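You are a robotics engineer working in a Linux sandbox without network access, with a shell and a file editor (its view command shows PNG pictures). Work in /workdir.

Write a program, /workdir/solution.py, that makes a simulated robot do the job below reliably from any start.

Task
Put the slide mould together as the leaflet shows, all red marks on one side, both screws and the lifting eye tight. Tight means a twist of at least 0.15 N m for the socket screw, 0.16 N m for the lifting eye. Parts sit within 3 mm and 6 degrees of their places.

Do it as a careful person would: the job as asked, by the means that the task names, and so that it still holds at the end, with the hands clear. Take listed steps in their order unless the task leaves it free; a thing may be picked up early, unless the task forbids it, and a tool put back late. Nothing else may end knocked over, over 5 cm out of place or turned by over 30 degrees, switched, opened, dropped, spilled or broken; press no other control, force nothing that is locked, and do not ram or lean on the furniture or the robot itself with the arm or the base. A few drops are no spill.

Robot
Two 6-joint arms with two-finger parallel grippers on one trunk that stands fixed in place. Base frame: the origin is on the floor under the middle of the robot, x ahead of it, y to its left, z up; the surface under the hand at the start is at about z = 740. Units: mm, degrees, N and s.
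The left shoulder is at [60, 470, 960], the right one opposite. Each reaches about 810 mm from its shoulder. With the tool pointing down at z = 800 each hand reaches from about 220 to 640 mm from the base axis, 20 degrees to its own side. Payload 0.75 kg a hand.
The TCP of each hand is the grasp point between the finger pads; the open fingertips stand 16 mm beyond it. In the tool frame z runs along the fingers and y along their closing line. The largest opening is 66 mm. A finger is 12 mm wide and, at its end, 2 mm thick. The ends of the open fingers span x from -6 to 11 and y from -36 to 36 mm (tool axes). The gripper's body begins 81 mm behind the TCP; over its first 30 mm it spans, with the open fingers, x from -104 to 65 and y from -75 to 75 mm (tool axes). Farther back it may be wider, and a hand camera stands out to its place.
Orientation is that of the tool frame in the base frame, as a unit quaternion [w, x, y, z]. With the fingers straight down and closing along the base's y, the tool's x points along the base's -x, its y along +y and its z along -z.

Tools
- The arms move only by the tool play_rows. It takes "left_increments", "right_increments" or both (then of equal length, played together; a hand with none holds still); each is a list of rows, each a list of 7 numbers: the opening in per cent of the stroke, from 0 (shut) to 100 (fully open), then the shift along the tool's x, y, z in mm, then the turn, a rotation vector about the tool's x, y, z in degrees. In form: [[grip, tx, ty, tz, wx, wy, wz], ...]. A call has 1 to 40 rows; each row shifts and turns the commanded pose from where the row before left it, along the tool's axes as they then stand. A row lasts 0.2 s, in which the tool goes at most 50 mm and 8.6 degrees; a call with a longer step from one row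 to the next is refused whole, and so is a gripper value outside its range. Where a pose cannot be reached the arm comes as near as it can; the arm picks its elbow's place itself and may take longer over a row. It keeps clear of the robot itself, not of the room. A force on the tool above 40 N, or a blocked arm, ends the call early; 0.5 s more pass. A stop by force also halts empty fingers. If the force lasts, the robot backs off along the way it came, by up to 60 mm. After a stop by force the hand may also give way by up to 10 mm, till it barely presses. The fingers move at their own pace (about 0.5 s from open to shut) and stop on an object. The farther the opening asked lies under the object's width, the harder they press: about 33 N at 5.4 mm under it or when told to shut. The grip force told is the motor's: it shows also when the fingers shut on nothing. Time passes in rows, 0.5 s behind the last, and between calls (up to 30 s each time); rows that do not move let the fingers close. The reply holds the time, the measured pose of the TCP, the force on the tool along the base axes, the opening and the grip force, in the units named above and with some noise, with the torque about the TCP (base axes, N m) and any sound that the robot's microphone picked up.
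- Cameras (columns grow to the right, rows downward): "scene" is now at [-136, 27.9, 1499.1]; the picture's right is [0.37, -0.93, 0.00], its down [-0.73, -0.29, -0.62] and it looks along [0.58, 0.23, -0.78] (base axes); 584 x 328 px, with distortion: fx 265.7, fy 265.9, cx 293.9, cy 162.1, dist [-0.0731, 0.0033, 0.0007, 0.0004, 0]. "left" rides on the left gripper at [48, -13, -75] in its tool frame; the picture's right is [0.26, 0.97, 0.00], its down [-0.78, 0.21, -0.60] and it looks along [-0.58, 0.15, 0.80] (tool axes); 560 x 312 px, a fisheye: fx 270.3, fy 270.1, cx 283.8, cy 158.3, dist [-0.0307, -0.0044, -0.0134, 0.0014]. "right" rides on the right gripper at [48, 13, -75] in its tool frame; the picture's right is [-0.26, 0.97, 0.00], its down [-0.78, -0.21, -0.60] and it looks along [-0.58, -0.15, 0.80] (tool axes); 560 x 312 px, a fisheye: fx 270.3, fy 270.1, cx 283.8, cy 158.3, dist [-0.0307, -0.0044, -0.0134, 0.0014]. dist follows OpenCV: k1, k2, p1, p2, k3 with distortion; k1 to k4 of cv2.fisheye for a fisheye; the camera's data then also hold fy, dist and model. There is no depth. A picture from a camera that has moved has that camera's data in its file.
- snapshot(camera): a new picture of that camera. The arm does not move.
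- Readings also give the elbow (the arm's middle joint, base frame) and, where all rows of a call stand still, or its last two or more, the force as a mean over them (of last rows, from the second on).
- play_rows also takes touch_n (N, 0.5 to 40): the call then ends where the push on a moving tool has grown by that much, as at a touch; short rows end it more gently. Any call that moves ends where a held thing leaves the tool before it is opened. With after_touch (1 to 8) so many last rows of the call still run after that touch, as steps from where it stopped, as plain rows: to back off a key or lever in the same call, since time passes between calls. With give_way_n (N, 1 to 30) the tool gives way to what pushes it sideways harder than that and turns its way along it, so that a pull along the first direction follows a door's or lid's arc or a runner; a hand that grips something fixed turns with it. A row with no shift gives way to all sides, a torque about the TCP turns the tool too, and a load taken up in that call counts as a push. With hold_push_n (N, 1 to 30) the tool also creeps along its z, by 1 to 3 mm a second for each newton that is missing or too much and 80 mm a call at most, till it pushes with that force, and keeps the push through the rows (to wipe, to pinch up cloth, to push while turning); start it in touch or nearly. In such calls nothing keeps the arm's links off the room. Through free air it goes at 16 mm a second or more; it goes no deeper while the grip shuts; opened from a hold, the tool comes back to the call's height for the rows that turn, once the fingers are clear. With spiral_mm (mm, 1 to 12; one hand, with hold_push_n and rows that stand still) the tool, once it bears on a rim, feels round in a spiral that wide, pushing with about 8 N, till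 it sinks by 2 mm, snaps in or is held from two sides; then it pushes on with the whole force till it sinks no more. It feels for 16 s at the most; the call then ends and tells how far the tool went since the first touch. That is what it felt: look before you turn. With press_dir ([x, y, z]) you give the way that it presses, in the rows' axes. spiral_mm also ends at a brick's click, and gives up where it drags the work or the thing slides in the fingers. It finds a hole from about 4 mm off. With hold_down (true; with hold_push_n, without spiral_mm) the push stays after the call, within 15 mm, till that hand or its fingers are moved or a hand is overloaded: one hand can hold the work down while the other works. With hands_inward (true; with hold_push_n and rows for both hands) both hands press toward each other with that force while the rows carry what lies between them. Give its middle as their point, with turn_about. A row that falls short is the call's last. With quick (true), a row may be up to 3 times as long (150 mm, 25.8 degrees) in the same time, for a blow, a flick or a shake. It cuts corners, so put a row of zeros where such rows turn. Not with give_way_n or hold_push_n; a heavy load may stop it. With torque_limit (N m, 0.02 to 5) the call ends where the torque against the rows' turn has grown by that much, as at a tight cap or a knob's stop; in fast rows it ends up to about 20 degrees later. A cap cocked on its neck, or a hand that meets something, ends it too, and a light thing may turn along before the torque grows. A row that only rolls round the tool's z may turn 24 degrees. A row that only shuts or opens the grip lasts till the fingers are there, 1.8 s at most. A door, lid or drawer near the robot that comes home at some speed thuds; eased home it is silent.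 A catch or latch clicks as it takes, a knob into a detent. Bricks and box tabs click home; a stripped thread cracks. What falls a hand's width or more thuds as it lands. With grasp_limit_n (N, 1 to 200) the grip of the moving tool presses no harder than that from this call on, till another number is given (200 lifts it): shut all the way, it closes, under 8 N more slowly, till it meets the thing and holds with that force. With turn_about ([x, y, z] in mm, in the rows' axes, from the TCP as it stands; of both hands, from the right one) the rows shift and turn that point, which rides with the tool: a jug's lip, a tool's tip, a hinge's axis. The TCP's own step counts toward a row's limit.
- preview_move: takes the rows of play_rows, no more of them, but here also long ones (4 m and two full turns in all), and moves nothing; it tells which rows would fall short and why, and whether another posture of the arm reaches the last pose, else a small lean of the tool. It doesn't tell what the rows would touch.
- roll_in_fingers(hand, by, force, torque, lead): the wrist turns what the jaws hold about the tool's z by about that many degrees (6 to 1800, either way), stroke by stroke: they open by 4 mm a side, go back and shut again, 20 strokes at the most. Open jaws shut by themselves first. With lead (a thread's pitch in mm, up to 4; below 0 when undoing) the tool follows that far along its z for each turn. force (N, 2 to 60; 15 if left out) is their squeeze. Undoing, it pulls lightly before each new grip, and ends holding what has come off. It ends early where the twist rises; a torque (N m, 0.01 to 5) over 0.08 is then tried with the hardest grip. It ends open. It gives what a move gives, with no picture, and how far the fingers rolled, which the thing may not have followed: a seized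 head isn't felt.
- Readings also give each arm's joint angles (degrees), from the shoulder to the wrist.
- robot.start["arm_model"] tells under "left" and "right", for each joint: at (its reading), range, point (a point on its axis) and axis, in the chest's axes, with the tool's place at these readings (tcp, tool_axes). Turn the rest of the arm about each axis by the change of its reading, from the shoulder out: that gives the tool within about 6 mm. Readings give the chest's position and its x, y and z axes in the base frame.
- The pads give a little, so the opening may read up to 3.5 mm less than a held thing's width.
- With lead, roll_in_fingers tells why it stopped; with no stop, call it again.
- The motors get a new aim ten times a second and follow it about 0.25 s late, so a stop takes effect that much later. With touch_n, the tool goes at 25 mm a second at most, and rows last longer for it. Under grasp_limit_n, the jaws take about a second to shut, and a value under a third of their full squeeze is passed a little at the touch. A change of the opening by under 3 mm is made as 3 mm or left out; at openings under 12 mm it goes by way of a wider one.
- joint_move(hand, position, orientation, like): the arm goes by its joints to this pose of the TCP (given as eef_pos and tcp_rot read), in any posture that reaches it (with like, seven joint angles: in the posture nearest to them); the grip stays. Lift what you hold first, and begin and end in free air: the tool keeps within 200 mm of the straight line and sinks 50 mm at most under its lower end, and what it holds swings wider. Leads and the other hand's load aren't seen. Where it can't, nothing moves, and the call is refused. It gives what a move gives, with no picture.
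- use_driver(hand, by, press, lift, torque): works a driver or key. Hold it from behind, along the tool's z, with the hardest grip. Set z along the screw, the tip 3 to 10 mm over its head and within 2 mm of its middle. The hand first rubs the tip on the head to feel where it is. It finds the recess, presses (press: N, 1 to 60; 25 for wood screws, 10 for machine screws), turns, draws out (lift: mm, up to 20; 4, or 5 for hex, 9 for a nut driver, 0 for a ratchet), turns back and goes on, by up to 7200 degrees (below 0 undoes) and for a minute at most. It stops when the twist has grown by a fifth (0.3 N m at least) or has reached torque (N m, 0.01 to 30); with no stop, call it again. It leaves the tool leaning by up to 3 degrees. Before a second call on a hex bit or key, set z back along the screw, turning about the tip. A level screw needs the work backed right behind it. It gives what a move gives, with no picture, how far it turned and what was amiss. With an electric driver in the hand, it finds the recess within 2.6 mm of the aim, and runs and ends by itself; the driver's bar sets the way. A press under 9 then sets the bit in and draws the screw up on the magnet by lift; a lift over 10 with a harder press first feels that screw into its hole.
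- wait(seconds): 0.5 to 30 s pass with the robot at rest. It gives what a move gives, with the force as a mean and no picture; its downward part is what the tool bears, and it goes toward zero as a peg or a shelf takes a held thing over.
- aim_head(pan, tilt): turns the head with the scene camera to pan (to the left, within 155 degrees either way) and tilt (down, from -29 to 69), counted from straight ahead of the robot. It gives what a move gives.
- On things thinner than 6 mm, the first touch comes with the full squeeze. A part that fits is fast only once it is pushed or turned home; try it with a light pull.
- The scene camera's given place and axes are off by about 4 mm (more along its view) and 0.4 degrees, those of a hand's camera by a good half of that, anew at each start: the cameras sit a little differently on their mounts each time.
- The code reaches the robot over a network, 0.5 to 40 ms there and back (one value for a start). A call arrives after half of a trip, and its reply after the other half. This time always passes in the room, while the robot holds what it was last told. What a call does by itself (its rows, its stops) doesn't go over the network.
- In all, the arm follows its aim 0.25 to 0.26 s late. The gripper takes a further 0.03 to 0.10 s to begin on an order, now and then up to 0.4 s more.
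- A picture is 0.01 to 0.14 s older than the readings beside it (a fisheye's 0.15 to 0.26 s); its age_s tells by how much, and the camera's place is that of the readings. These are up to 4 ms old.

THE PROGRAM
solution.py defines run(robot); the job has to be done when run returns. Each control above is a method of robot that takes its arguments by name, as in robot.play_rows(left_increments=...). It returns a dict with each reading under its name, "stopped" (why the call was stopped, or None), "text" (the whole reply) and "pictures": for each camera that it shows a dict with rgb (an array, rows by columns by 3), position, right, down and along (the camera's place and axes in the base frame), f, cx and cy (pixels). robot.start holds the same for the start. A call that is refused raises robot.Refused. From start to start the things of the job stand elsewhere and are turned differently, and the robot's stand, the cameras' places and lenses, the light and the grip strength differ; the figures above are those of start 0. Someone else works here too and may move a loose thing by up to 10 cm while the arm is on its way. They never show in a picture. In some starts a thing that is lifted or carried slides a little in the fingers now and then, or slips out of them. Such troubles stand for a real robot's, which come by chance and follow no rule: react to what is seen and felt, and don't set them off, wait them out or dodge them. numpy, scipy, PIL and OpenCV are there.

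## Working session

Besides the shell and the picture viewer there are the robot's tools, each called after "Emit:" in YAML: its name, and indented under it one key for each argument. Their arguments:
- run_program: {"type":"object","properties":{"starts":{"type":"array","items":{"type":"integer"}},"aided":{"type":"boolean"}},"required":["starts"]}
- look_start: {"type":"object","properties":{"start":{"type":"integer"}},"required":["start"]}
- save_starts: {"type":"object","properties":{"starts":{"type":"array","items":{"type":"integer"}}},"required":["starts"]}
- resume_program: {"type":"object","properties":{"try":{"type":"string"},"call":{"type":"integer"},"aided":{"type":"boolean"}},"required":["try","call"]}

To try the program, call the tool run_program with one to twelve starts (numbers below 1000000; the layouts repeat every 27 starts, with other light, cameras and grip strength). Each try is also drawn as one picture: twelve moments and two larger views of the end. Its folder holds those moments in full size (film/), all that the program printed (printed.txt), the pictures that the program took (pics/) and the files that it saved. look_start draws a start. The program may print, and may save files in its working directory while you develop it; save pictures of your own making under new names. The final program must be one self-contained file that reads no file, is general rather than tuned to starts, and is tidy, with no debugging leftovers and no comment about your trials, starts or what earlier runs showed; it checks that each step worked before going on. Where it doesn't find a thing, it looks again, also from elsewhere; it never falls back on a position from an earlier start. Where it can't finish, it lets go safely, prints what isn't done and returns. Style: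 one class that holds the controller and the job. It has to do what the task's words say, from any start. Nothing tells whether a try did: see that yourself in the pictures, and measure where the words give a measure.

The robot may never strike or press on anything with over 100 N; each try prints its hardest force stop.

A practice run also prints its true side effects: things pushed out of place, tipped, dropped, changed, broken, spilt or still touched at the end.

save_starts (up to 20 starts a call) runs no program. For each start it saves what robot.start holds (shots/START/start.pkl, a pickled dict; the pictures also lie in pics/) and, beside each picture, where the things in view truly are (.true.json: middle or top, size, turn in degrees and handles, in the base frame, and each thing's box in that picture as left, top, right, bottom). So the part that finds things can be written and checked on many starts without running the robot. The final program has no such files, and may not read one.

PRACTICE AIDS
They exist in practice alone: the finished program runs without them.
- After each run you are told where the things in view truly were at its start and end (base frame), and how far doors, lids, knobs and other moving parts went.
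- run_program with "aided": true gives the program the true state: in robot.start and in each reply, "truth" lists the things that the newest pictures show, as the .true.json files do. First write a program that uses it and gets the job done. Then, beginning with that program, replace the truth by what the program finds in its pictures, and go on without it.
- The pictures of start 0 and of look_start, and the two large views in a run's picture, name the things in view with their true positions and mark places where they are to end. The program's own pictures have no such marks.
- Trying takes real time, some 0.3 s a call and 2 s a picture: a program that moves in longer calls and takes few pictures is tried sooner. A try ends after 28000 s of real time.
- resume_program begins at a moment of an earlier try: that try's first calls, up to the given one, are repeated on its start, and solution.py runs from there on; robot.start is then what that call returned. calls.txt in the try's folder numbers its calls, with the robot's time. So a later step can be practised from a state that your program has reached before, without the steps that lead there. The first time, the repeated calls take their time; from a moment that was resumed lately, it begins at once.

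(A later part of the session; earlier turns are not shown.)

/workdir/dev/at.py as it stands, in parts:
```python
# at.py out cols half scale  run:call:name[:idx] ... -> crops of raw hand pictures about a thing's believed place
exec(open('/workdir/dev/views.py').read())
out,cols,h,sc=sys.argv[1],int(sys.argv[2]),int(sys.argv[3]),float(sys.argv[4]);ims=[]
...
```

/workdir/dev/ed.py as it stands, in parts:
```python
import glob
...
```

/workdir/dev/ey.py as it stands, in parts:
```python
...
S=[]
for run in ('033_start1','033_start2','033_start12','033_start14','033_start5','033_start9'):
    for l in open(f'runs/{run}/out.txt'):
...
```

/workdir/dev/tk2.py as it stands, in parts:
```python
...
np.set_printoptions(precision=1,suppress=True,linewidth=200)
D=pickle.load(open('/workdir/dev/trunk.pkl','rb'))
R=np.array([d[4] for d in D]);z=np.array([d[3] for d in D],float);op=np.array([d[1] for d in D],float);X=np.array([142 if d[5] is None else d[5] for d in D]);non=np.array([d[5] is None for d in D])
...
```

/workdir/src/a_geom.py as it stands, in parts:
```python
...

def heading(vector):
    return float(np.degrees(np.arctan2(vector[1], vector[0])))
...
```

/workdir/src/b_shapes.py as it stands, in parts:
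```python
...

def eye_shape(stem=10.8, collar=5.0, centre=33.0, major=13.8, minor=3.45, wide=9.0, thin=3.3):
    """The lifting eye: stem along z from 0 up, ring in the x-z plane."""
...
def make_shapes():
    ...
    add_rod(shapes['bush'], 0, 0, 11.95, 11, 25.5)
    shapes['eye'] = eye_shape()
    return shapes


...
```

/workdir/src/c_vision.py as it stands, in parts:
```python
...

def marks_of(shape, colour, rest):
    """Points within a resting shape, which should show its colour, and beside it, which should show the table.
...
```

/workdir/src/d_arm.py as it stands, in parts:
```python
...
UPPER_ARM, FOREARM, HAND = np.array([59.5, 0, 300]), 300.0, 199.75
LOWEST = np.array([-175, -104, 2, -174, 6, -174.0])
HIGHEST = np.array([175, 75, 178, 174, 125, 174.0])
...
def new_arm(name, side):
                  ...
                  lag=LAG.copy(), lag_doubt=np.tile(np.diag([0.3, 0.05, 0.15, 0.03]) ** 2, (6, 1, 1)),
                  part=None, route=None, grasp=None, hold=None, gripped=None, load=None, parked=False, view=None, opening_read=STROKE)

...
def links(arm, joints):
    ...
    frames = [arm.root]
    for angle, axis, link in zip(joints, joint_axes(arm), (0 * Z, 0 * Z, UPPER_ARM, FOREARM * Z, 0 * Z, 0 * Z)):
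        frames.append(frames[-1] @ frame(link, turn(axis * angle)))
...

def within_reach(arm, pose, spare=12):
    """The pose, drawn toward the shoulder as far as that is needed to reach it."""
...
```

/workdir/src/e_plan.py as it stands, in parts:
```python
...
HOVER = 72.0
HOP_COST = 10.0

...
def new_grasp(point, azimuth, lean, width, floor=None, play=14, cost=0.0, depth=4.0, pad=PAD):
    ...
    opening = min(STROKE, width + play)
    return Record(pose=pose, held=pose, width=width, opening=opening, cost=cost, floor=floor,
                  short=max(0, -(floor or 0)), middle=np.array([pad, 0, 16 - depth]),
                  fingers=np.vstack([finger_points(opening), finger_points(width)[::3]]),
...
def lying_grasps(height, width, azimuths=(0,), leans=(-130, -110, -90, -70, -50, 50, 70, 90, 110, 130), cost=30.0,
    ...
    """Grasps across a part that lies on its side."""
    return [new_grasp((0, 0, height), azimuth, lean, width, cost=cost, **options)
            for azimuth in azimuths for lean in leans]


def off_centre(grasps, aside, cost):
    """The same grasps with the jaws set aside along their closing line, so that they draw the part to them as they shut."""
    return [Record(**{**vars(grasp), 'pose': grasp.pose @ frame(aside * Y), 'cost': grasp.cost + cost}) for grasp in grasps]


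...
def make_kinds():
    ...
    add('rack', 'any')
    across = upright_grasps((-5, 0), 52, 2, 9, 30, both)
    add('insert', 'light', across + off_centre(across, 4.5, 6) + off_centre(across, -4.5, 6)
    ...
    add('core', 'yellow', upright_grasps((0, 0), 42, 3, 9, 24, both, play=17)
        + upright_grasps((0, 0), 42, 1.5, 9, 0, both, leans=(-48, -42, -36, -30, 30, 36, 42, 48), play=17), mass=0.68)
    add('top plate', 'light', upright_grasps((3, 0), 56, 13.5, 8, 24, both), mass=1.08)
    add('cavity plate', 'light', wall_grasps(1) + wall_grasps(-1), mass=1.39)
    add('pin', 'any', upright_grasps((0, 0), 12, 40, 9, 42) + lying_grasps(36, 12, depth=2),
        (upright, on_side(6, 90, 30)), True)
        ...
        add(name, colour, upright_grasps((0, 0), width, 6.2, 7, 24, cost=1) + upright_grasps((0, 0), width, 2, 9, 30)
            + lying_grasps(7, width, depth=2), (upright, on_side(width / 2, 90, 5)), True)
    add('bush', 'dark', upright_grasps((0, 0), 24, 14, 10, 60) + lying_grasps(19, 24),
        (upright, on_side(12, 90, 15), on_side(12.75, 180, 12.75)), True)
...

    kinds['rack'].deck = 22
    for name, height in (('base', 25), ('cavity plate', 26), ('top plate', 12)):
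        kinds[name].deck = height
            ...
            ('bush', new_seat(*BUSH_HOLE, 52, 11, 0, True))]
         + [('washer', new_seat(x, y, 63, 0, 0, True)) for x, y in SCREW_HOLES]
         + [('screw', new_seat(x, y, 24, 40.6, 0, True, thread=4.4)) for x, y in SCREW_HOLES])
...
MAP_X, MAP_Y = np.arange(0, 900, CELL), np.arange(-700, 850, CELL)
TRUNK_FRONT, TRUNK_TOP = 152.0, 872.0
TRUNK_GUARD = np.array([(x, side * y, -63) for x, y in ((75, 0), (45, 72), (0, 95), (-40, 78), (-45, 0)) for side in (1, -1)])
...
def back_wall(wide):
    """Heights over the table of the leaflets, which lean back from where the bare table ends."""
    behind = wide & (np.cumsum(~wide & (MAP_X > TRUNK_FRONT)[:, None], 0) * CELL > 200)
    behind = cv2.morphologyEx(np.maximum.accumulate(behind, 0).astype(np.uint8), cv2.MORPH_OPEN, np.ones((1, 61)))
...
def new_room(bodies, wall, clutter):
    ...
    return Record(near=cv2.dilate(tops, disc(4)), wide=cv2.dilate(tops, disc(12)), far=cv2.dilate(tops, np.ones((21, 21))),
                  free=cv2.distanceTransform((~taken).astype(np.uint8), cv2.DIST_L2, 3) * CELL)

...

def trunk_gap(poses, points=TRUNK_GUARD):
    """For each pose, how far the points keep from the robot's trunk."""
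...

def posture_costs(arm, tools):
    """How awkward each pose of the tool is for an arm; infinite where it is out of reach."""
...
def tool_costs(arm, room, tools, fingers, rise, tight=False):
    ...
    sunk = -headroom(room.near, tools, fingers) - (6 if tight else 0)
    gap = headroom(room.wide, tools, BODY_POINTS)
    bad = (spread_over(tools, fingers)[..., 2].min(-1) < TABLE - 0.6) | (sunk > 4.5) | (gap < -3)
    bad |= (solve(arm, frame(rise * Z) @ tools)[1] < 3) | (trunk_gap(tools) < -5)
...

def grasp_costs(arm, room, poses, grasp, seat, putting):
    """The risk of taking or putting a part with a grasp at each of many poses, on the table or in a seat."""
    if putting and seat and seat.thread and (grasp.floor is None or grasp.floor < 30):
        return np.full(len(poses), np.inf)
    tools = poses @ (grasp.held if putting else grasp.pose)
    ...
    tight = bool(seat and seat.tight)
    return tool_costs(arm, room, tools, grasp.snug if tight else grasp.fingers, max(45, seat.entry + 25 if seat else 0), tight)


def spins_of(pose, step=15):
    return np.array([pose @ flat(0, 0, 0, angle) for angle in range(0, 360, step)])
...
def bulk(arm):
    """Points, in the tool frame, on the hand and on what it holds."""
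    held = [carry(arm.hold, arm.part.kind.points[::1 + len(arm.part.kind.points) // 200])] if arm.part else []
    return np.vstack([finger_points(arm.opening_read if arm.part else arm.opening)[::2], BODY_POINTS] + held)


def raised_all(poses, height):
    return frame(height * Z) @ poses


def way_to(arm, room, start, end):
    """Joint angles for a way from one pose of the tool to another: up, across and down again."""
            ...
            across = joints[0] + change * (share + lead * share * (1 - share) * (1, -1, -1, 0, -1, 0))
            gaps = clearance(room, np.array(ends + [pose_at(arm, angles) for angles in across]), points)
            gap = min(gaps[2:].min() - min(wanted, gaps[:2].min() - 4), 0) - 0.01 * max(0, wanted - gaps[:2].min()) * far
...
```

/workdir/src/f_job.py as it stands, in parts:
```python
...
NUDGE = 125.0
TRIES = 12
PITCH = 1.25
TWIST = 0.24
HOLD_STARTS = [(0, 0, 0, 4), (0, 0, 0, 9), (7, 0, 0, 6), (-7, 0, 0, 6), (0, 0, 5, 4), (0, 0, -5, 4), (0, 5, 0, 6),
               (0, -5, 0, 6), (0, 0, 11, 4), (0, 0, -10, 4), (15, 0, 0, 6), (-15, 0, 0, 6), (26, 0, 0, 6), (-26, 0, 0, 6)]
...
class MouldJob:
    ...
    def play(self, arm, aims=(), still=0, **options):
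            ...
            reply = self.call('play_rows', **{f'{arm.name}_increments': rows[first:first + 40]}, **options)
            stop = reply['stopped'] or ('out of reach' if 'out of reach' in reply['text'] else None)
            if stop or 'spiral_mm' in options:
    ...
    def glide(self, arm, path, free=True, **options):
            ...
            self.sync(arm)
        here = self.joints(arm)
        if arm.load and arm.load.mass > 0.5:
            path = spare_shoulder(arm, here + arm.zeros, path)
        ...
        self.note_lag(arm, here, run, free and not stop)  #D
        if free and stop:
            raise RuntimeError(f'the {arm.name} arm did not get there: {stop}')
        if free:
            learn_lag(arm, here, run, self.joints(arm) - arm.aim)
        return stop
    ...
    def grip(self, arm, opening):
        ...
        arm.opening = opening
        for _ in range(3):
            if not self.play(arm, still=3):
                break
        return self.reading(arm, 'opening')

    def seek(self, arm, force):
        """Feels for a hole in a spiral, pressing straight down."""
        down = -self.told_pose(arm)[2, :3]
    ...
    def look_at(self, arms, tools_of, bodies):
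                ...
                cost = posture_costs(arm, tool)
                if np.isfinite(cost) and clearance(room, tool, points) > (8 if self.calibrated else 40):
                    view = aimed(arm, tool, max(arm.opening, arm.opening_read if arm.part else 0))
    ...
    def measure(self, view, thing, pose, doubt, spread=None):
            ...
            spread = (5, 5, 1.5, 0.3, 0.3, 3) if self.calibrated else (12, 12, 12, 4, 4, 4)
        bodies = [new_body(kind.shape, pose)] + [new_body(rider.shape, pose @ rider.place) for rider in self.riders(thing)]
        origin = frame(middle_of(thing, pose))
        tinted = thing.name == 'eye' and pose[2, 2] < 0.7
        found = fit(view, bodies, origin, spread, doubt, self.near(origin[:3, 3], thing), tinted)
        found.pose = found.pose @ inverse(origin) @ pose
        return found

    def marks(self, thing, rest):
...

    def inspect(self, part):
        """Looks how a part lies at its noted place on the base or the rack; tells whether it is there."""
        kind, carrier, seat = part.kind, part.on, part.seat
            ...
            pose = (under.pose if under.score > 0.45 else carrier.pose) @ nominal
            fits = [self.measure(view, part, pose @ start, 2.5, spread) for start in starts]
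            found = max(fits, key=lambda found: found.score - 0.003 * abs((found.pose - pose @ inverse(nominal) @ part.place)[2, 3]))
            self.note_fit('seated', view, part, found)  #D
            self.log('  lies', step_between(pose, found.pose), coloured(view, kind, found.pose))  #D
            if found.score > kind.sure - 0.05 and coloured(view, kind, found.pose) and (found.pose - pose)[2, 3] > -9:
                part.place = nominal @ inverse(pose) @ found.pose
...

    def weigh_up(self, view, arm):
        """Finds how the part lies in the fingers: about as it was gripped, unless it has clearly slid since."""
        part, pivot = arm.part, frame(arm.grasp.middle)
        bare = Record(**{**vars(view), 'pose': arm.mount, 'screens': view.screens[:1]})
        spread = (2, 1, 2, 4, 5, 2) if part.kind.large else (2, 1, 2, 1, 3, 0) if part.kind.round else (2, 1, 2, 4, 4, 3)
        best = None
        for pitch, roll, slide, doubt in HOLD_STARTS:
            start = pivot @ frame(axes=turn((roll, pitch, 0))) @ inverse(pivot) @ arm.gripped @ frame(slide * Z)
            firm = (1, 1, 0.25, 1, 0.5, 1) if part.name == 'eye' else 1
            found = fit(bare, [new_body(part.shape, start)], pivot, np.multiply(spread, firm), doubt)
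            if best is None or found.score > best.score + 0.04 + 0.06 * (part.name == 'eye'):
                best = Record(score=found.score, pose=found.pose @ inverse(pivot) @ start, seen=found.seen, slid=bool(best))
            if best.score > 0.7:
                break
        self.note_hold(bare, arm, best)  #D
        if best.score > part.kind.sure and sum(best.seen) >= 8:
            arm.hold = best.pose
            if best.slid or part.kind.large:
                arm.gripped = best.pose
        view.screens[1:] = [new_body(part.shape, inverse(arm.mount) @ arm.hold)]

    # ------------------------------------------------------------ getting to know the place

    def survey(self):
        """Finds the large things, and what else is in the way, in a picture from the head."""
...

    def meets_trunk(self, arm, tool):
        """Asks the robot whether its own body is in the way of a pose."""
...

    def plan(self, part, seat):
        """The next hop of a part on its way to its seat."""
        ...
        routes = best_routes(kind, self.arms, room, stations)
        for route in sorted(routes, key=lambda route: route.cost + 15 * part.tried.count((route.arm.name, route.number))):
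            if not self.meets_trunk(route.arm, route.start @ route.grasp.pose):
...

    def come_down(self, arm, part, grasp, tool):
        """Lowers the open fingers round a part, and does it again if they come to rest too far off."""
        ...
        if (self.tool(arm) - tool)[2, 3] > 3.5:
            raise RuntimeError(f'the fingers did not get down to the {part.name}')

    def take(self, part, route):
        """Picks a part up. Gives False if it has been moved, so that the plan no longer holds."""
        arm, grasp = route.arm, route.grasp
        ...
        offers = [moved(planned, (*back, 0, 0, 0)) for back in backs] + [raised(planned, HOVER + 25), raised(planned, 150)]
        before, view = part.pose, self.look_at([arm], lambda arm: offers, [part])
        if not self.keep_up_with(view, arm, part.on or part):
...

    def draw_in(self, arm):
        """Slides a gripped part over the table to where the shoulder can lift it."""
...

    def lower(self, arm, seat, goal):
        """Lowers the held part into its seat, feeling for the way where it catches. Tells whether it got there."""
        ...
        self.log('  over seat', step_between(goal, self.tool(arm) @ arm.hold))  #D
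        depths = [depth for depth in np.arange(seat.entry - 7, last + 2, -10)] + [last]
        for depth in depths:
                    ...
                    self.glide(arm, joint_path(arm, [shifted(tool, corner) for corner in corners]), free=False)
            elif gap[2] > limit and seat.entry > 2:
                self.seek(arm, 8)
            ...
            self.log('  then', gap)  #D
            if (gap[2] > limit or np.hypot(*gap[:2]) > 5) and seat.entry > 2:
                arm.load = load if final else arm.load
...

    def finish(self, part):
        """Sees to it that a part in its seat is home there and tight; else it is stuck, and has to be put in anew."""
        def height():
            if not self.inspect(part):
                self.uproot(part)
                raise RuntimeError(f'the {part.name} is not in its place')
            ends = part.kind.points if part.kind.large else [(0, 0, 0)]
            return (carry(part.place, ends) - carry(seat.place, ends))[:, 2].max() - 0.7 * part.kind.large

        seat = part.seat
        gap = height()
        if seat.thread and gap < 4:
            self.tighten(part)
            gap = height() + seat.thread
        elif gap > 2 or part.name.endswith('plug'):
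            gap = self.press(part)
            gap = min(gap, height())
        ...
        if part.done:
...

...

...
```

```bash
cd /workdir; cp -r src old/src4; cat > /tmp/e1.py <<'E'
exec(open('/workdir/dev/ed.py').read())
# ---- trunk
sub('''LOWEST = np.array''','''LINKS = (0 * Z, 0 * Z, UPPER_ARM, FOREARM * Z, 0 * Z, 0 * Z)
LOWEST = np.array''')
sub('''zip(joints, joint_axes(arm), (0 * Z, 0 * Z, UPPER_ARM, FOREARM * Z, 0 * Z, 0 * Z)):''','''zip(joints, joint_axes(arm), LINKS):''')
sub('''def within_reach(arm, pose, spare=12):''','''def as_read(arm, poses):
    """Many true poses of the TCP, as the arm's readings would have them."""
    out = arm.told.root
    for angles, axis, link in zip((solve(arm, poses)[0] - arm.zeros).T, joint_axes(arm), LINKS):
        steps = np.tile(frame(link), (len(poses), 1, 1))
        steps[:, :3, :3] = Rotation.from_rotvec(np.outer(angles, axis), degrees=True).as_matrix()
        out = out @ steps
    return out @ frame(HAND * Z)


def within_reach(arm, pose, spare=12):''')
span('TRUNK_FRONT, TRUNK_TOP =','SWEEP =','''TRUNK_FRONT, TRUNK_TOP = 179.0, 844.0
HAND_CORNERS = np.array([(x, side * y, z) for side in (1, -1) for x, y, z in (
    (16, 75, -81), (-16, 75, -81), (61, 18, -85), (56, 0, -72), (38, 45, -81), (-45, 45, -95), (-104, 25, -99),
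    (-104, 25, -122))])
''')
sub("(MAP_X > TRUNK_FRONT)[:, None], 0) * CELL > 200)","(MAP_X > TRUNK_FRONT)[:, None], 0) * CELL > 175)")
span('def trunk_gap(','def posture_costs','''def trunk_gap(arm, poses, points):
    """For each pose of the tool, how far the hand and the points keep from the trunk, truly and as the robot reckons."""
    gaps = np.full(len(poses), 50.0)
    near = (poses[:, 0, 3] < TRUNK_FRONT + 220) & (poses[:, 2, 3] < TRUNK_TOP + 100)
    if near.any():
        there = spread_over(np.array([poses[near], as_read(arm, poses[near])]), np.vstack([points, HAND_CORNERS]))
        true, read = np.maximum(there[..., 0] - TRUNK_FRONT, there[..., 2] - TRUNK_TOP).min(-1)
        gaps[near] = np.minimum(true + 4, read)
    return gaps


def clearance(arm, room, poses, points):
    """For each pose of the tool, how far the hand and the points keep from all that stands about."""
    return np.minimum(headroom(room.wide, poses, np.vstack([points, BODY_POINTS])), trunk_gap(arm, poses, points) + 4)


''')
span('    gap = headroom(room.wide, tools, BODY_POINTS)\n','def grasp_costs','''    gap, trunk = headroom(room.wide, tools, BODY_POINTS), trunk_gap(arm, tools, fingers[::2])
    bad = (spread_over(tools, fingers)[..., 2].min(-1) < TABLE - 0.6) | (sunk > 4.5) | (gap < -3)
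    bad |= (solve(arm, raised_all(tools, rise))[1] < 3) | (trunk < 0)
    extra = (4 * np.clip(sunk - 0.6, 0, None) + 2 * (headroom(room.wide, tools, fingers) < -0.6)
             + 3 * np.clip(5 - gap, 0, None) + 2 * (headroom(room.far, tools, BODY_POINTS) < 10)
             + 3 * ramp(trunk, 16, 6) + 10 * ramp(trunk, 6, 0))
    costs[reached] += np.where(bad, np.inf, extra)
    return costs


''')
sub('''    return tool_costs(arm, room, tools, grasp.snug if tight else grasp.fingers, max(45, seat.entry + 25 if seat else 0), tight)
''','''    costs = tool_costs(arm, room, tools, grasp.snug if tight else grasp.fingers, lift_from(seat), tight)
    return costs + 6 * ramp(solve(arm, tools)[1], 25, 6) if putting and seat else costs
''')
sub('''def spins_of(pose''','''def lift_from(seat):
    """How far a part is lifted straight up from its seat, or from the table."""
    return max(45, seat.entry + 25 if seat else 0)


def spins_of(pose''')
sub('''    if putting and seat and seat.thread and (grasp.floor is None or grasp.floor < 30):
''','''    if putting and seat and (grasp.lying or seat.thread and (grasp.floor is None or grasp.floor < 30)):
''')
sub('''cost=cost, floor=floor,
''','''cost=cost, floor=floor, lying=False,
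''')
sub('''    return np.vstack([finger_points(arm.opening_read if arm.part else arm.opening)[::2], BODY_POINTS] + held)


def raised_all(poses, height):
    return frame(height * Z) @ poses
''','''    return np.vstack([finger_points(arm.opening_read if arm.part else arm.opening)[::2]] + held)
''')
sub('''Points, in the tool frame, on the hand and on what it holds''','''Points, in the tool frame, on the fingers and on what they hold''')
sub('''def heading(vector):''','''def raised_all(poses, height):
    return frame(height * Z) @ poses


def heading(vector):''')
sub("gaps = clearance(room, np.array(ends","gaps = clearance(arm, room, np.array(ends")
sub("clearance(room, tool, points) > (8 if","clearance(arm, room, tool[None], points)[0] > (8 if")
span('    def meets_trunk(','    def plan(','')
span('        for route in sorted(routes, key=','    def come_down','''        if not routes:
            raise RuntimeError(f'there is no way to take the {part.name} to its place')
        route = min(routes, key=lambda route: route.cost + 12 * part.tried.count((route.arm.name, route.number)))
        self.note_route(part, route)  #D
        return route

''')
sub('''        if free and stop:
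''','''        if free and stop and (stop != OUT_OF_REACH or np.linalg.norm((self.tool(arm) - goal)[:3, 3]) > 12):
''')
sub('''        if free:
            learn_lag''','''        if free and not stop:
            learn_lag''')
sub('''        here = self.joints(arm)
        if arm.load and''','''        here, goal = self.joints(arm), pose_at(arm, path[-1])
        if arm.load and''')
sub("('out of reach' if 'out of reach' in reply['text'] else None)","(OUT_OF_REACH if OUT_OF_REACH in reply['text'] else None)")
sub("TRIES = 12\n","TRIES = 14\nOUT_OF_REACH = 'out of reach'\n")
sub('''free=cv2.distanceTransform((~taken).astype(np.uint8), cv2.DIST_L2, 3) * CELL)''','''free=cv2.distanceTransform((~taken).astype(np.uint8), cv2.DIST_L2, 3).clip(0, 500) * CELL)''')
# ---- grasps
sub("HOP_COST = 10.0","HOP_COST = 7.0")
sub('''    return [new_grasp((0, 0, height), azimuth, lean, width, cost=cost, **options)
            for azimuth in azimuths for lean in leans]
''','''    return [new_grasp((0, 0, height), azimuth, lean, width, cost=cost, **options)
            for azimuth in azimuths for lean in leans]


def rough(grasps):
    """The same grasps, marked as too unsure to put a part into its seat with."""
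    return [Record(**{**vars(grasp), 'rough': True}) for grasp in grasps]
''')
sub("floor=floor, lying=False,","floor=floor, rough=False,")
sub("(grasp.lying or seat.thread","(grasp.rough or seat.thread")
sub("across = upright_grasps((-5, 0), 52, 2, 9, 30, both)","across = upright_grasps((-5, 0), 52, 1.2, 7, 30, both)")
sub('''        + upright_grasps((0, 0), 42, 1.5, 9, 0, both, leans=(-48, -42, -36, -30, 30, 36, 42, 48), play=17), mass=0.68)''',
'''        + rough(upright_grasps((0, 0), 42, 1.5, 9, 0, both, leans=(-48, -42, -36, -30, 30, 36, 42, 48), play=17))
        + upright_grasps((0, 0), 42, 1.5, 9, 0, both, 40, (-36, -30, 30, 36), play=17), mass=0.68)''')
sub("+ lying_grasps(36, 12, depth=2),","+ rough(lying_grasps(36, 12, depth=2)),")
sub("+ lying_grasps(7, width, depth=2), (upright","+ rough(lying_grasps(7, width, depth=2)), (upright")
sub("+ lying_grasps(19, 24),","+ rough(lying_grasps(19, 24)),")
# ---- eye
sub("def eye_shape(stem=10.8, collar=5.0, centre=33.0, major=13.8, minor=3.45, wide=9.0, thin=3.3):","def eye_shape(stem=11.0, collar=4.3, centre=33.0, major=14.0, minor=3.85, wide=10.0, thin=3.7):")
sub("    shapes['eye'] = eye_shape()\n","    shapes['eye'] = eye_shape()\n    shapes['grey of the eye'] = eye_shape(10.8, 5.0, 33.0, 13.8, 3.45, 9.0, 3.3)\n")
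sub('''        bodies = [new_body(kind.shape, pose)] + [new_body(rider.shape, pose @ rider.place) for rider in self.riders(thing)]
        origin = frame(middle_of(thing, pose))
        tinted = thing.name == 'eye' and pose[2, 2] < 0.7
''','''        tinted = thing.name == 'eye' and pose[2, 2] < 0.7
        bodies = [new_body(SHAPES['grey of the eye'] if tinted else kind.shape, pose)]
        bodies += [new_body(rider.shape, pose @ rider.place) for rider in self.riders(thing)]
        origin = frame(middle_of(thing, pose))
''')
# ---- in-hand fit
span('HOLD_STARTS =','RUB =','''SLIPS = ([(0, 0, 0, 0, 4), (0, 0, 0, 0, 9), (7, 0, 0, 0, 6), (-7, 0, 0, 0, 6), (0, 0, 0, -5, 4), (0, 0, 0, 5, 4),
          (0, 5, 0, 0, 6), (0, -5, 0, 0, 6), (0, 0, 0, -10, 4), (0, 0, 0, 11, 4), (0, 0, 7, 0, 5), (0, 0, -7, 0, 5)]
         + [(pitch, 0, 0, 0, 6) for pitch in (15, -15, 26, -26)])
WASHER_SLIPS = [(0, 0, aside, 0, 2) for aside in (0, 2.5, -2.5, 5, -5, 7.5, -7.5)]
''')
span('    def weigh_up(','    # ------------------------------------------------------------ getting to know','''    def weigh_up(self, view, arm):
        """Tells whether a picture shows how the part lies in the fingers: as gripped, unless it has clearly slid since."""
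        part, pivot = arm.part, frame(arm.grasp.middle)
        bare = Record(**{**vars(view), 'pose': arm.mount, 'screens': view.screens[:1]})
        best = None
        for pitch, roll, aside, up, doubt in WASHER_SLIPS if part.name == 'washer' else SLIPS:
            start = pivot @ frame(axes=turn((roll, pitch, 0))) @ inverse(pivot) @ arm.gripped @ frame((aside, 0, up))
            origin = start if part.name == 'washer' else pivot
            found = fit(bare, [new_body(part.shape, start)], origin, part.kind.slack, doubt)
            against_gravity = up > 0 and not arm.bumped
            if best is None or found.score > best.score + 0.04 + 0.06 * (part.name == 'eye') + 0.08 * against_gravity:
                best = Record(score=found.score, pose=found.pose @ inverse(origin) @ start, seen=found.seen, slid=bool(best))
            if best.score > (0.88 if part.name == 'washer' else 0.7):
                break
        self.note_hold(bare, arm, best)  #D
        seen = best.score > (0.62 if part.name == 'washer' else part.kind.sure) and sum(best.seen) >= 8
        if seen:
            arm.hold = best.pose
            if best.slid or part.kind.large:
                arm.gripped = best.pose
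        view.screens[1:] = [new_body(part.shape, inverse(arm.mount) @ arm.hold)]
        return seen

''')
sub("gripped=None, load=None,","gripped=None, bumped=False, load=None,")
sub('''    kinds['rack'].deck = 22
''','''    for kind in kinds.values():
        kind.slack = (2, 1, 2, 4, 5, 2) if kind.large else (2, 1, 2, 1, 3, 0)
    kinds['eye'].slack, kinds['washer'].slack = (2, 1, 0.7, 4, 2, 3), (2, 1, 0.3, 0.5, 1, 0)
    kinds['rack'].deck = 22
''')
# ---- take
span('''        before, view = part.pose, self.look_at([arm], lambda arm: offers, [part])''','''    def draw_in(''','''        offers += viewpoints(arm, middle_of(part), 220 if part.kind.large else 150, (0, 20, -20, 40), (0, 80, -80))
        part.tried.append((arm.name, route.number))
        before, view = part.pose, self.look_at([arm], lambda arm: offers, [part])
        close = self.keep_up_with(view, arm, part.on or part)
        if part.on and not (close and self.sight(view, part)) and not self.inspect(part):
            self.uproot(part)
            raise RuntimeError(f'the {part.name} is not where it was')
        if part.kind.round and abs(before[2, 2]) > 0.9:
            spin = frame(axes=part.pose[:3, :3].T @ route.start[:3, :3])
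        tool = part.pose @ spin @ grasp.pose
        if np.linalg.norm(tool[:3, 3] - planned[:3, 3]) > 12 or np.linalg.norm(step_between(planned, tool)[3:]) > 12:
            part.tried.clear()
            return False
        if np.linalg.norm((self.tool(arm) - tool)[:2, 3]) > 12 or np.linalg.norm(step_between(self.tool(arm), tool)[3:]) > 12:
            self.travel(arm, raised(tool, max(clear, min(70, 0.8 * (self.tool(arm) - tool)[2, 3]))))
        self.line(arm, raised(tool, clear), 10)
        view = self.look(arm)
        seen = self.track(view, part.on or part, widely=False) and (not part.on or self.sight(view, part))
        if not seen and close and len(part.tried) < 2:
            return False
        self.seize(part, route, part.pose @ spin)
        part.tried.clear()
        return True

    def seize(self, part, route, pose):
        """Shuts the fingers on the part under them, lifts it, and sees how it hangs."""
        arm, grasp = route.arm, route.grasp
        self.come_down(arm, part, grasp, pose @ grasp.pose)
        width = self.grip(arm, 0)
        self.log('  shut', width, 'of', grasp.width)  #D
        if not (-2.5 if part.name == 'insert' else -4) < width - grasp.width < 2.5:
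            self.grip(arm, grasp.opening)
            raise RuntimeError(f'the fingers did not close on the {part.name} as they should')
        offset = carry(inverse(self.tool(arm)) @ pose @ grasp.pose, grasp.middle) - grasp.middle
        arm.hold = arm.gripped = frame(offset * (1, 0, 1)) @ inverse(grasp.held)
        arm.part, arm.route, arm.grasp, arm.bumped = part, route, grasp, False
        height, on_table = lift_from(part.seat), part.on is None
        self.uproot(part)
        part.stuck, part.turned = False, 0.0
        arm.load = load_of(part.kind, arm.hold)
        if part.kind.mass > 0.5 and on_table:
            self.draw_in(arm)
        foot = self.tool(arm)
        self.rise(arm, height)
        self.check_grip(arm)
        if not self.weigh_up(self.look(arm), arm) and part.kind.large:
            arm.load = None
            self.line(arm, foot, 4, free=False)
            self.grip(arm, grasp.opening)
            self.miss(arm)

''')
# ---- lowering
span('    def lower(self','        depths = [','''    def close_in(self, arm, tool, within):
        """Comes down to a pose in free air, and again with a corrected aim till it is within so many mm sideways."""
        aim = tool
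        for again in range(4):
            if again:
                self.line(arm, raised(aim, 12), 6)
            self.line(arm, aim, 4)
            error = (self.tool(arm) - tool)[:3, 3] * (1, 1, 0)
            self.log('  closing in', error)  #D
            if np.linalg.norm(error) < within:
                break
            aim = shifted(aim, -0.6 * error.clip(-4, 4))

    def lower(self, arm, seat, goal):
        """Lowers the held part into its seat, feeling for the way where it catches. Tells whether it got there."""
        tool, last = goal @ inverse(arm.hold), max(seat.short, arm.grasp.short)
        if solve(arm, tool)[1] < 1:
            raise RuntimeError(f'the {arm.part.name} cannot be put in as it now hangs')
        if not seat.entry:
            self.close_in(arm, raised(tool, last + 0.8), 0.7)
            return True
        self.close_in(arm, raised(tool, seat.entry + 3), 1.2 if seat.thread else 2.5)
        self.log('  over seat', step_between(goal, self.tool(arm) @ arm.hold))  #D
        arm.bumped = True
''')
sub("elif gap[2] > limit and seat.entry > 2:","elif gap[2] > limit:")
sub("if (gap[2] > limit or np.hypot(*gap[:2]) > 5) and seat.entry > 2:","if gap[2] > limit or np.hypot(*gap[:2]) > 5:")
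sub("new_seat(x, y, 63, 0, 0, True)","new_seat(x, y, 63, 0, 0.7, True)")
sub('''        for _ in range(3):
            goal = self.line_up(arm, seat, place)
''','''        for _ in range(3):
            if seat.spins and solve(arm, self.base.pose @ place @ inverse(arm.hold))[1] < 6:
                places = spins_of(place)
                tools = self.base.pose @ places @ inverse(arm.hold)
                place = places[tool_costs(arm, self.room(), tools, arm.grasp.snug, lift_from(seat), seat.tight).argmin()]
            goal = self.line_up(arm, seat, place)
''')
E
python3 /tmp/e1.py; grep -n "raised_all" src/*.py | cut -c1-120
```

```text
src/a_geom.py:73:def raised_all(poses, height):
src/e_plan.py:279:    bad |= (solve(arm, raised_all(tools, rise))[1] < 3) | (trunk < 0)
src/f_job.py:857:            costs = tool_costs(arm, room, raised_all(tools, 2), finger_points(0), 30)
```

```bash
cd /workdir; cat > /tmp/e2.py <<'E'
exec(open('/workdir/dev/ed.py').read())
sub('''def marks_of(shape''','''def washer_over(view, hole):
    """Where a washer lies over a dark hole, going by what it hides of it, and how large a share that is."""
    steps = np.arange(-20, 20.1, 0.25)
    plane = grid(steps, steps, 1.6)
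    level = sample(view, np.asarray(view.data['rgb']).mean(2).astype(np.float32), carry(hole, plane))
    eye, radius = carry(inverse(hole), view.pose[:3, 3]), np.hypot(plane[..., 0], plane[..., 1])
    inside = np.linalg.norm((plane - eye * 1.6 / eye[2])[..., :2], axis=-1) < 4
    bright = ramp(level / (np.median(level[(radius > 5) & (radius < 10)]) + 1), 0.4, 0.65)
    ring = ((radius > 4.3) & (radius < 8)).astype(float)
    hidden = cv2.filter2D((2 * bright - 1) * inside / inside.sum(), -1, ring, borderType=cv2.BORDER_CONSTANT)
    best = np.argmax(hidden - 0.004 * radius)
    return hole @ frame(plane.reshape(-1, 3)[best] * (1, 1, 0)), hidden.flat[best]


def marks_of(shape''')
sub('''    def inspect(self, part):
        """Looks how a part lies at its noted place on the base or the rack; tells whether it is there."""''','''    def inspect(self, part, felt=False):
        """Looks how a part lies at its noted place on the base or the rack; tells whether it is there.

        A washer may not show on the bright plate. felt says that it was between the fingers till they opened there."""''')
sub('''            fits = [self.measure(view, part, pose @ start, 2.5, spread) for start in starts]
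''','''            if seat and part.name == 'washer':
                over, hidden = washer_over(view, pose)
                fits = [self.measure(view, part, over, 0.8, (0.3, 0.3, 0, 0, 0, 0))]
                felt = felt or hidden > 0.25
                self.log('  washer', step_between(pose, over)[:2], hidden)  #D
            else:
                fits = [self.measure(view, part, pose @ start, 2.5, spread) for start in starts]
''')
sub("if found.score > kind.sure - 0.05 and coloured(view, kind, found.pose) and (found.pose - pose)[2, 3] > -9:",
    "if felt or found.score > kind.sure - 0.05 and coloured(view, kind, found.pose) and (found.pose - pose)[2, 3] > -9:")
span('''    def finish(self, part):''','''    # ------------------------------------------------------------ the whole job''','''    def finish(self, part):
        """Sees to it that a part in its seat is home there and tight; else it is stuck, and has to be put in anew."""
        def height():
            if not self.inspect(part, felt=part.name == 'washer'):
                self.uproot(part)
                raise RuntimeError(f'the {part.name} is not in its place')
            ends = part.kind.points if part.kind.large else [(0, 0, 0)]
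            return (carry(part.place, ends) - carry(seat.place, ends))[:, 2].max() - 0.7 * part.kind.large

        seat, allowed = part.seat, 2.5
        gap = height()
        if part.name == 'washer':
            gap, allowed = np.linalg.norm((part.place - seat.place)[:2, 3]), 1.6
        elif seat.thread and gap < 4:
            self.tighten(part)
            gap = height() + seat.thread
            allowed = 4.5 if part.turned / 360 * PITCH > seat.thread - 1.2 else 2
        elif gap > 2 or part.name.endswith('plug'):
            gap = self.press(part)
            gap = min(gap, height())
        part.done, part.stuck = gap < allowed, gap > allowed and part.turned < 360
        if part.done:
            part.place = seat.place @ flat(0, 0, -seat.thread, yaw_of(part.place) * seat.spins)
            self.settle(self.base, self.base.pose)
        self.note_done(part, gap)  #D

''')
E
python3 /tmp/e2.py; cat > /tmp/t.py <<'E'
exec(open('/workdir/dev/views.py').read())
for r,c in (('033_start1',806),('033_start1',809),('033_start2',696),('033_start2',699),('033_start14',702),('033_start14',705)):
    s,v=replay(r,c);w=next(t for t in s.things if t.name=='washer' and t.on is s.base);w.on=None
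    u=s.measure(v,s.base,s.base.pose,3);w.on=s.base
    pose=u.pose@frame((0,46*np.sign(w.place[1,3]),63));o,h=washer_over(v,pose)
    f=s.measure(v,w,o,.8,(.3,.3,0,0,0,0));T=s.V['T'];B=flat(*T['base'][0]['centre'][:2],TABLE,T['base'][0]['yaw'])
    t=min((carry(inverse(B),x['centre'])[:2]-(0,46*np.sign(w.place[1,3])) for x in T['washer']),key=np.linalg.norm)
    print(r,c,'%.2f'%u.score,step_between(pose,o)[:2],'%.2f'%h,'%.2f'%f.score,step_between(pose,f.pose)[:2],'true',t)
for r,c in (('033_start1',776),('033_start1',795),('033_start1',798),('033_start2',685),('033_start2',688),('033_start14',691),('033_start14',694)):
    s,v=replay(r,c);a=s.arm;a.grasp=KINDS['washer'].grasps[15];a.gripped=inverse(a.grasp.held) if c!=776 else a.hold;a.hold=a.gripped
    s.note_hold=lambda b,arm,best:print(r,c,'%.2f'%best.score,step_between(a.gripped,best.pose))
    s.weigh_up(v,a)
D=pickle.load(open('/workdir/dev/trunk.pkl','rb'));E=[]
for a,op,y,z,R,x in D:
    P=np.vstack([finger_points(op),HAND_CORNERS])@R.T;low=P[:,2]+z<TRUNK_TOP
    E.append((max(142,179-P[low,0].min()) if low.any() else 142)-(142 if x is None else x))
print(np.percentile(E,[0,1,2,5,25,50,75,95,99,100]).round(1))
E
python3 /tmp/t.py
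```

```text
033_start1 806 0.77 [ 0.   -7.75] 0.40 0.51 [-0.01 -7.86] true [-1.73 -5.71]
033_start1 809 0.78 [ 0.  -7.5] 0.41 0.22 [-0.   -7.56] true [-1.73 -5.71]
033_start2 696 0.78 [2.75 1.  ] 0.38 0.80 [2.8  1.03] true [2.79 1.04]
033_start2 699 0.78 [3.5 1. ] 0.57 0.28 [3.57 1.03] true [2.79 1.04]
033_start14 702 0.71 [-1.    0.75] 0.18 0.50 [-1.03  0.85] true [-0.82  0.79]
033_start14 705 0.84 [-0.25  1.  ] 0.08 0.24 [-0.23  0.99] true [-0.82  0.79]
033_start1 776 0.84 [ 1.16 -0.   -0.02  0.02 -0.09 -0.  ]
033_start1 795 0.94 [ 6.67 -0.04 -0.03  0.    0.15 -0.  ]
033_start1 798 0.83 [ 6.57 -0.03  0.02  0.    0.05  0.  ]
033_start2 685 0.92 [-0.35  0.16 -0.02 -0.02  0.13 -0.  ]
033_start2 688 0.89 [-0.49  0.15 -0.02  0.    0.06  0.  ]
033_start14 691 0.90 [-5.11 -0.05 -0.03 -0.01  0.1  -0.  ]
033_start14 694 0.64 [-5.06  0.1  -0.04 -0.    0.08 -0.  ]
[-8.4 -4.6 -4.  -2.2  0.   0.4  2.2 14.5 63.  71.4]
```

```bash
cd /workdir; for a in "1 782 796" "2 672 686" "14 678 692"; do set -- $a; awk -v a=$2 -v b=$3 '$1>=a && $1<=b' runs/033_start$1/out.txt | grep -E "at grasp|shut|!|hold|track" | cut -c1-150; python3 dev/calls.py 033_start$1 $(($3-8)) $(($3-2)) | cut -c1-210; done
```

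```text
786   track washer 0.94 [36] [-3.02 -0.61  0.    0.    0.    0.  ] dT [ 3. -0.] yaw 0 tilt 0 foot 0(0)
789   track washer 0.97 [36] [-0.14  0.07  0.    0.    0.    0.  ] dT [ 2.9 -0.1] yaw 0 tilt 0 foot 0(0)
790   at grasp [ 0.68 -0.15 -0.51] 0.51
791   shut 14.00 of 16
795   hold washer 0.41 [28] [-0.98  0.25 -5.87  0.01 -0.32 -0.  ] tilt 0.7 dT [0.3 5.4] yaw 0 tilt 1 foot 47(51)
788 wait l {'seconds': 0.5} t1291.0 p[327.5  -1.5 777.4] F[-0.8  0.6  1.2] o29.7 gf0.1
789 snaps l {'camera': 'left'}
790 play_ l n5 g45  t1292.6 p[328.2  -2.  754.4] F[-4.5  8.6  9.1] o29.7 gf0.0
791 play_ l n3 g0  t1293.9 p[328.2  -4.3 754.7] F[-3.6  6.8  5.7] o14.0 gf24.2
792 play_ l n3 g0  t1295.0 p[328.6  -4.  764.6] F[ 2.3 -3.9 -3.3] o14.0 gf24.3
793 play_ l n5 g0  t1296.6 p[329.1  -4.2 800. ] F[-0.9 -0.1 -3.1] o14.0 gf24.0
794 wait l {'seconds': 0.5} t1297.6 p[329.2  -4.6 800.7] F[-0.3  1.  -3.6] o14.0 gf24.0
676   track washer 0.92 [36] [-0.   -1.58  0.    0.    0.    0.  ] dT [-2.9  2.6] yaw 0 tilt 0 foot 0(0)
679   track washer 0.97 [36] [-0.32 -0.    0.    0.    0.    0.  ] dT [-2.8  2.3] yaw 0 tilt 0 foot 0(0)
680   at grasp [ 0.32 -1.26 -1.07] 1.07
681   shut 14.60 of 16
685   hold washer 0.83 [28] [-1.27 -0.1  -3.93  0.05  1.99 -0.  ] tilt 1.4 dT [-3.3  3.2] yaw 0 tilt 1 foot 49(52)
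678 wait l {'seconds': 0.5} t1241.2 p[299.7 -33.1 784.8] F[ 1.4 -2.6  2.3] o30.4 gf0.0
679 snaps l {'camera': 'left'}
680 play_ l n5 g45  t1242.8 p[300.  -32.6 760.5] F[-8.8 14.9 10.3] o30.4 gf0.1
681 play_ l n3 g0  t1244.2 p[303.  -34.3 760.8] F[-0.7  1.6  8.3] o14.6 gf33.3
682 play_ l n3 g0  t1245.3 p[302.8 -33.7 772. ] F[ 3.6 -7.7 -2.6] o14.6 gf33.2
683 play_ l n5 g0  t1247.0 p[303.3 -35.6 808.2] F[ 1.3 -1.8 -3.3] o14.6 gf33.7
684 wait l {'seconds': 0.5} t1248.0 p[303.6 -36.2 809.6] F[ 2.3 -4.2 -2.6] o14.6 gf32.6
682   track washer 0.89 [36] [ 0.14 -0.81  0.    0.    0.    0.  ] dT [-4.  -4.7] yaw 0 tilt 0 foot 0(0)
685   track washer 0.95 [36] [-0.19  0.14  0.    0.    0.    0.  ] dT [-4.2 -4.8] yaw 0 tilt 0 foot 0(0)
686   at grasp [-0.68  1.1  -1.38] 1.38
687   shut 13.90 of 16
691   hold washer 0.93 [28] [ 2.52  0.12 -0.14 -0.01 -0.6   0.  ] tilt 1.0 dT [-3.5 -5. ] yaw 0 tilt 0 foot 48(48)
684 wait l {'seconds': 0.5} t1190.7 p[312.   -3.6 779.7] F[-0.1  0.3  1.3] o29.7 gf0.1
685 snaps l {'camera': 'left'}
686 play_ l n5 g45  t1192.3 p[312.6  -2.2 755.9] F[-0.3  4.7 10. ] o29.7 gf0.0
687 play_ l n3 g0  t1193.6 p[310.5  -4.8 756.1] F[ 1.7 -1.1 12. ] o13.9 gf28.6
688 play_ l n3 g0  t1194.8 p[310.2  -2.7 765.8] F[ 2.  -5.7 -3.8] o13.9 gf28.8
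689 play_ l n5 g0  t1196.3 p[311.3  -5.3 803.2] F[-0.7  0.4 -2.9] o13.9 gf29.1
690 wait l {'seconds': 0.5} t1197.3 p[311.6  -5.7 803.9] F[-0.5  0.6 -3.4] o13.9 gf29.3
```

```bash
cd /workdir; cat > /tmp/e3.py <<'E'
exec(open('/workdir/dev/ed.py').read())
sub('''            raise RuntimeError(f'the fingers did not get down to the {part.name}')
''','''            raise RuntimeError(f'the fingers did not get down to the {part.name}')
        if grasp.floor == 0:
            self.sync(arm)
''')
E
python3 /tmp/e3.py
time python3 dev/mock.py 12 "MAXTROUBLE=8" 2>&1 | tail -8 | cut -c1-400; time python3 dev/p4.py 0 1 7 8 17 18 19 2>&1 | cut -c1-330
```

```text
t=1599 cpu=137 done=10 565:the fingers lost the eye while turning it; 574:the eye is not in its place; 652:the eye is nowhere to be seen; 730:the eye is nowhere to be seen; 805:the eye is nowhere to be seen; 883:the eye is nowhere to be seen; 961:the eye is nowhere to be seen; 1039:the eye is nowhere to be seen; 1117:the eye is nowhere to be seen
 0  |in R0(16) L0 |si R18(15) |da R0(15) L0 |pi R18(11) |pi R0(7) |pi R0(14) L0 |pi R0(14) L0 |ca L7(7)[9.2] |co R0(27)[11.2] L12[12.6>12.5] |to L0(7)[12.3>11.8] |ey R30(23) R40 L0 |bu R18(10) |wa R0(18) L0 |wa R24(16) |sc R0(14) L0 |sc R0(14) L0 10s
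 1  |in L6(19) |si R0(15) L0 |da R0(15) L0 |pi L30(22) |pi R24(25) L0 |pi R24(21) L0 |pi R18(18) L0 |ca L7(8)[9.4] |co L18(29)[13.5>11.9] |to L0(7)[12.2>11.9] |ey R20(22) L40 L0 |bu R0(14) L0 |wa L18(16) |wa R6(19) L0 |sc L24(19) |sc R18(19) L0 10s
 7  |in R6(21) L0 |si R6(15) L0 |da R6(15) L0 |pi R18(11) |pi R6(14) L0 |pi R0(16) L6 |pi R0(14) L0 |ca L7(8)[8.6] |co R12(68)[9.8] L24[13.8>13.3] |to L0(7)[11.5] |ey R0(23) L50 L0 |bu L12(9) |wa R6(19) L0 |wa R6(19) L0 |sc R0(14) L0 |sc R0(14) L0 12s
 8  |in L6(19) |si R0(15) L0 |da R0(15) L0 |pi R24(24) L0 |pi R18(19) L0 |pi R12(15) L0 |pi R6(14) L0 |ca L7(7)[9.8] |co R12(19)[11.2] L0[11.9] |to L0(7)[12.6>11.8] |ey NONE |bu R42(36) L0 |wa L24(20) |wa R0(18) L0 |sc R18(19) L0 |sc R12(16) L0 11s
17  |in L12(12) |si R0(15) L0 |da R0(15) L0 |pi R24(17) |pi R18(19) L0 |pi R12(21) L18 |pi R6(16) L12 |ca L7(9)[8.5] |co R6(20)[12.0>11.9] L0[11.6] |to L0(7)[12.6>11.9] |ey R0(25) L50 L12 |bu NONE |wa L24(18) |wa R0(18) L0 |sc R18(19) L0 |sc R12(16) L0 11s
18  |in R0(25) L0 |si R0(15) L0 |da R0(15) L0 |pi R24(23) L0 |pi R18(19) L0 |pi R24(14) |pi R6(16) L12 |ca L7(8)[9.1] |co R0(22)[10.7] L6[12.0>11.9] |to L0(7)[11.4] |ey R10(22) L50 L6 |bu L0(7) |wa R6(19) L0 |wa R0(18) L0 |sc R12(19) L0 |sc R6(16) L0 12s
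19  |in L12(20) |si R0(18) L12 |da R0(21) L18 |pi R24(21) L0 |pi R18(21) L12 |pi R24(14) |pi R36(29) |ca L7(11)[8.8] |co R30(52)[10.1] L18[12.1>11.9] |to L24(24)[14.2>11.8] |ey NONE |bu R0(16) L12 |wa R0(24) L6 |wa R0(63) L24 |sc R12(18) L6 |sc R6(29) L24 8s
real	2m33.943s
user	2m17.765s
sys	0m1.715s

real	1m22.607s
user	1m13.510s
sys	0m0.353s
```

```bash
cd /workdir; cat > /tmp/t.py <<'E'
src=open('/workdir/dev/p4.py').read().split('maps=[]')[0];exec(src)
for i,name in ((8,'eye'),(19,'eye'),(17,'bush'),(8,'bush'),(7,'core'),(19,'core'),(19,'washer')):
    W=world(i);p=next(b for b in W if b.name==name);print(i,name,p.pose[:2,3].round(),'yaw',round(yaw_of(p.pose)),'base',W[0].pose[:2,3].round(),round(yaw_of(W[0].pose)),'rack',next(b for b in W if b.name=='rack').pose[:2,3].round(),'dist',[int(np.linalg.norm((p.pose-a.root)[:2,3])) for a in arms])
for n in ('eye','bush','insert','core','base','rack','top plate','cavity plate'):
    print(n,[int(min(np.linalg.norm((next(b for b in world(i) if b.name==n).pose-a.root)[:2,3]) for a in arms)) for i in range(27)])
E
python3 /tmp/t.py; ls shots/8/pics shots/19/pics | head; cat dev/mont.py
```

```text
8 eye [667. -48.] yaw 5 base [412. 239.] 95 rack [ 522. -110.] dist [797, 739]
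19 eye [ 517. -328.] yaw -119 base [561.  98.] -96 rack [ 559. -189.] dist [920, 478]
17 bush [629.  26.] yaw 153 base [460. 121.] -12 rack [ 520. -105.] dist [721, 754]
8 bush [ 712. -183.] yaw -171 base [412. 239.] 95 rack [ 522. -110.] dist [922, 712]
7 core [ 408. -256.] yaw 89 base [429. 143.] 4 rack [ 548. -262.] dist [805, 408]
19 core [ 379. -209.] yaw -61 base [561.  98.] -96 rack [ 559. -189.] dist [750, 412]
19 washer [ 505. -115.] yaw -89 base [561.  98.] -96 rack [ 559. -189.] dist [735, 569]
eye [583, 507, 385, 633, 646, 621, 629, 574, 739, 620, 431, 624, 425, 671, 521, 689, 642, 585, 459, 478, 498, 651, 518, 415, 672, 641, 630]
bush [587, 461, 716, 641, 659, 552, 511, 540, 712, 367, 270, 588, 460, 642, 656, 442, 645, 721, 464, 539, 628, 582, 644, 635, 386, 515, 696]
insert [364, 497, 495, 463, 489, 512, 326, 321, 463, 349, 416, 454, 450, 354, 347, 509, 457, 416, 367, 550, 414, 313, 457, 384, 472, 392, 384]
core [453, 540, 504, 526, 477, 494, 389, 408, 467, 444, 410, 561, 508, 412, 399, 468, 471, 495, 432, 412, 437, 353, 395, 541, 504, 422, 450]
base [530, 446, 464, 525, 517, 478, 535, 493, 421, 533, 528, 427, 502, 548, 571, 476, 506, 530, 504, 624, 479, 523, 427, 507, 525, 518, 531]
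rack [493, 622, 597, 575, 566, 581, 530, 530, 586, 530, 477, 573, 622, 530, 511, 587, 557, 587, 584, 572, 511, 442, 552, 505, 575, 541, 558]
top plate [432, 428, 419, 447, 455, 416, 438, 402, 443, 410, 370, 423, 409, 444, 418, 423, 436, 442, 398, 502, 421, 403, 387, 440, 454, 405, 407]
cavity plate [255, 267, 236, 252, 277, 224, 286, 240, 271, 248, 214, 229, 224, 237, 241, 271, 244, 235, 252, 313, 232, 227, 224, 241, 260, 239, 248]
shots/19/pics:
000_left.json
000_left.png
000_left.true.json
000_right.json
000_right.png
000_right.true.json
000_scene.json
000_scene.png
000_scene.true.json
import sys,cv2,numpy as np
# usage: mont.py out cols scale rot files...
out,cols,sc,rot=sys.argv[1],int(sys.argv[2]),float(sys.argv[3]),int(sys.argv[4]); fs=sys.argv[5:]
ims=[]
for f in fs:
    im=cv2.imread(f)
    if rot and 'scene' not in f: im=im[::-1,::-1].copy()
    im=cv2.resize(im,(int(560*sc),int(312*sc)),interpolation=cv2.INTER_CUBIC if sc>=1 else cv2.INTER_AREA)
    cv2.putText(im,f.split('/')[-1][:-4],(3,14),0,0.5,(0,255,255),1)
    ims.append(im)
while len(ims)%cols: ims.append(np.zeros_like(ims[0]))
cv2.imwrite(out,np.vstack([np.hstack(ims[i:i+cols]) for i in range(0,len(ims),cols)]))
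```

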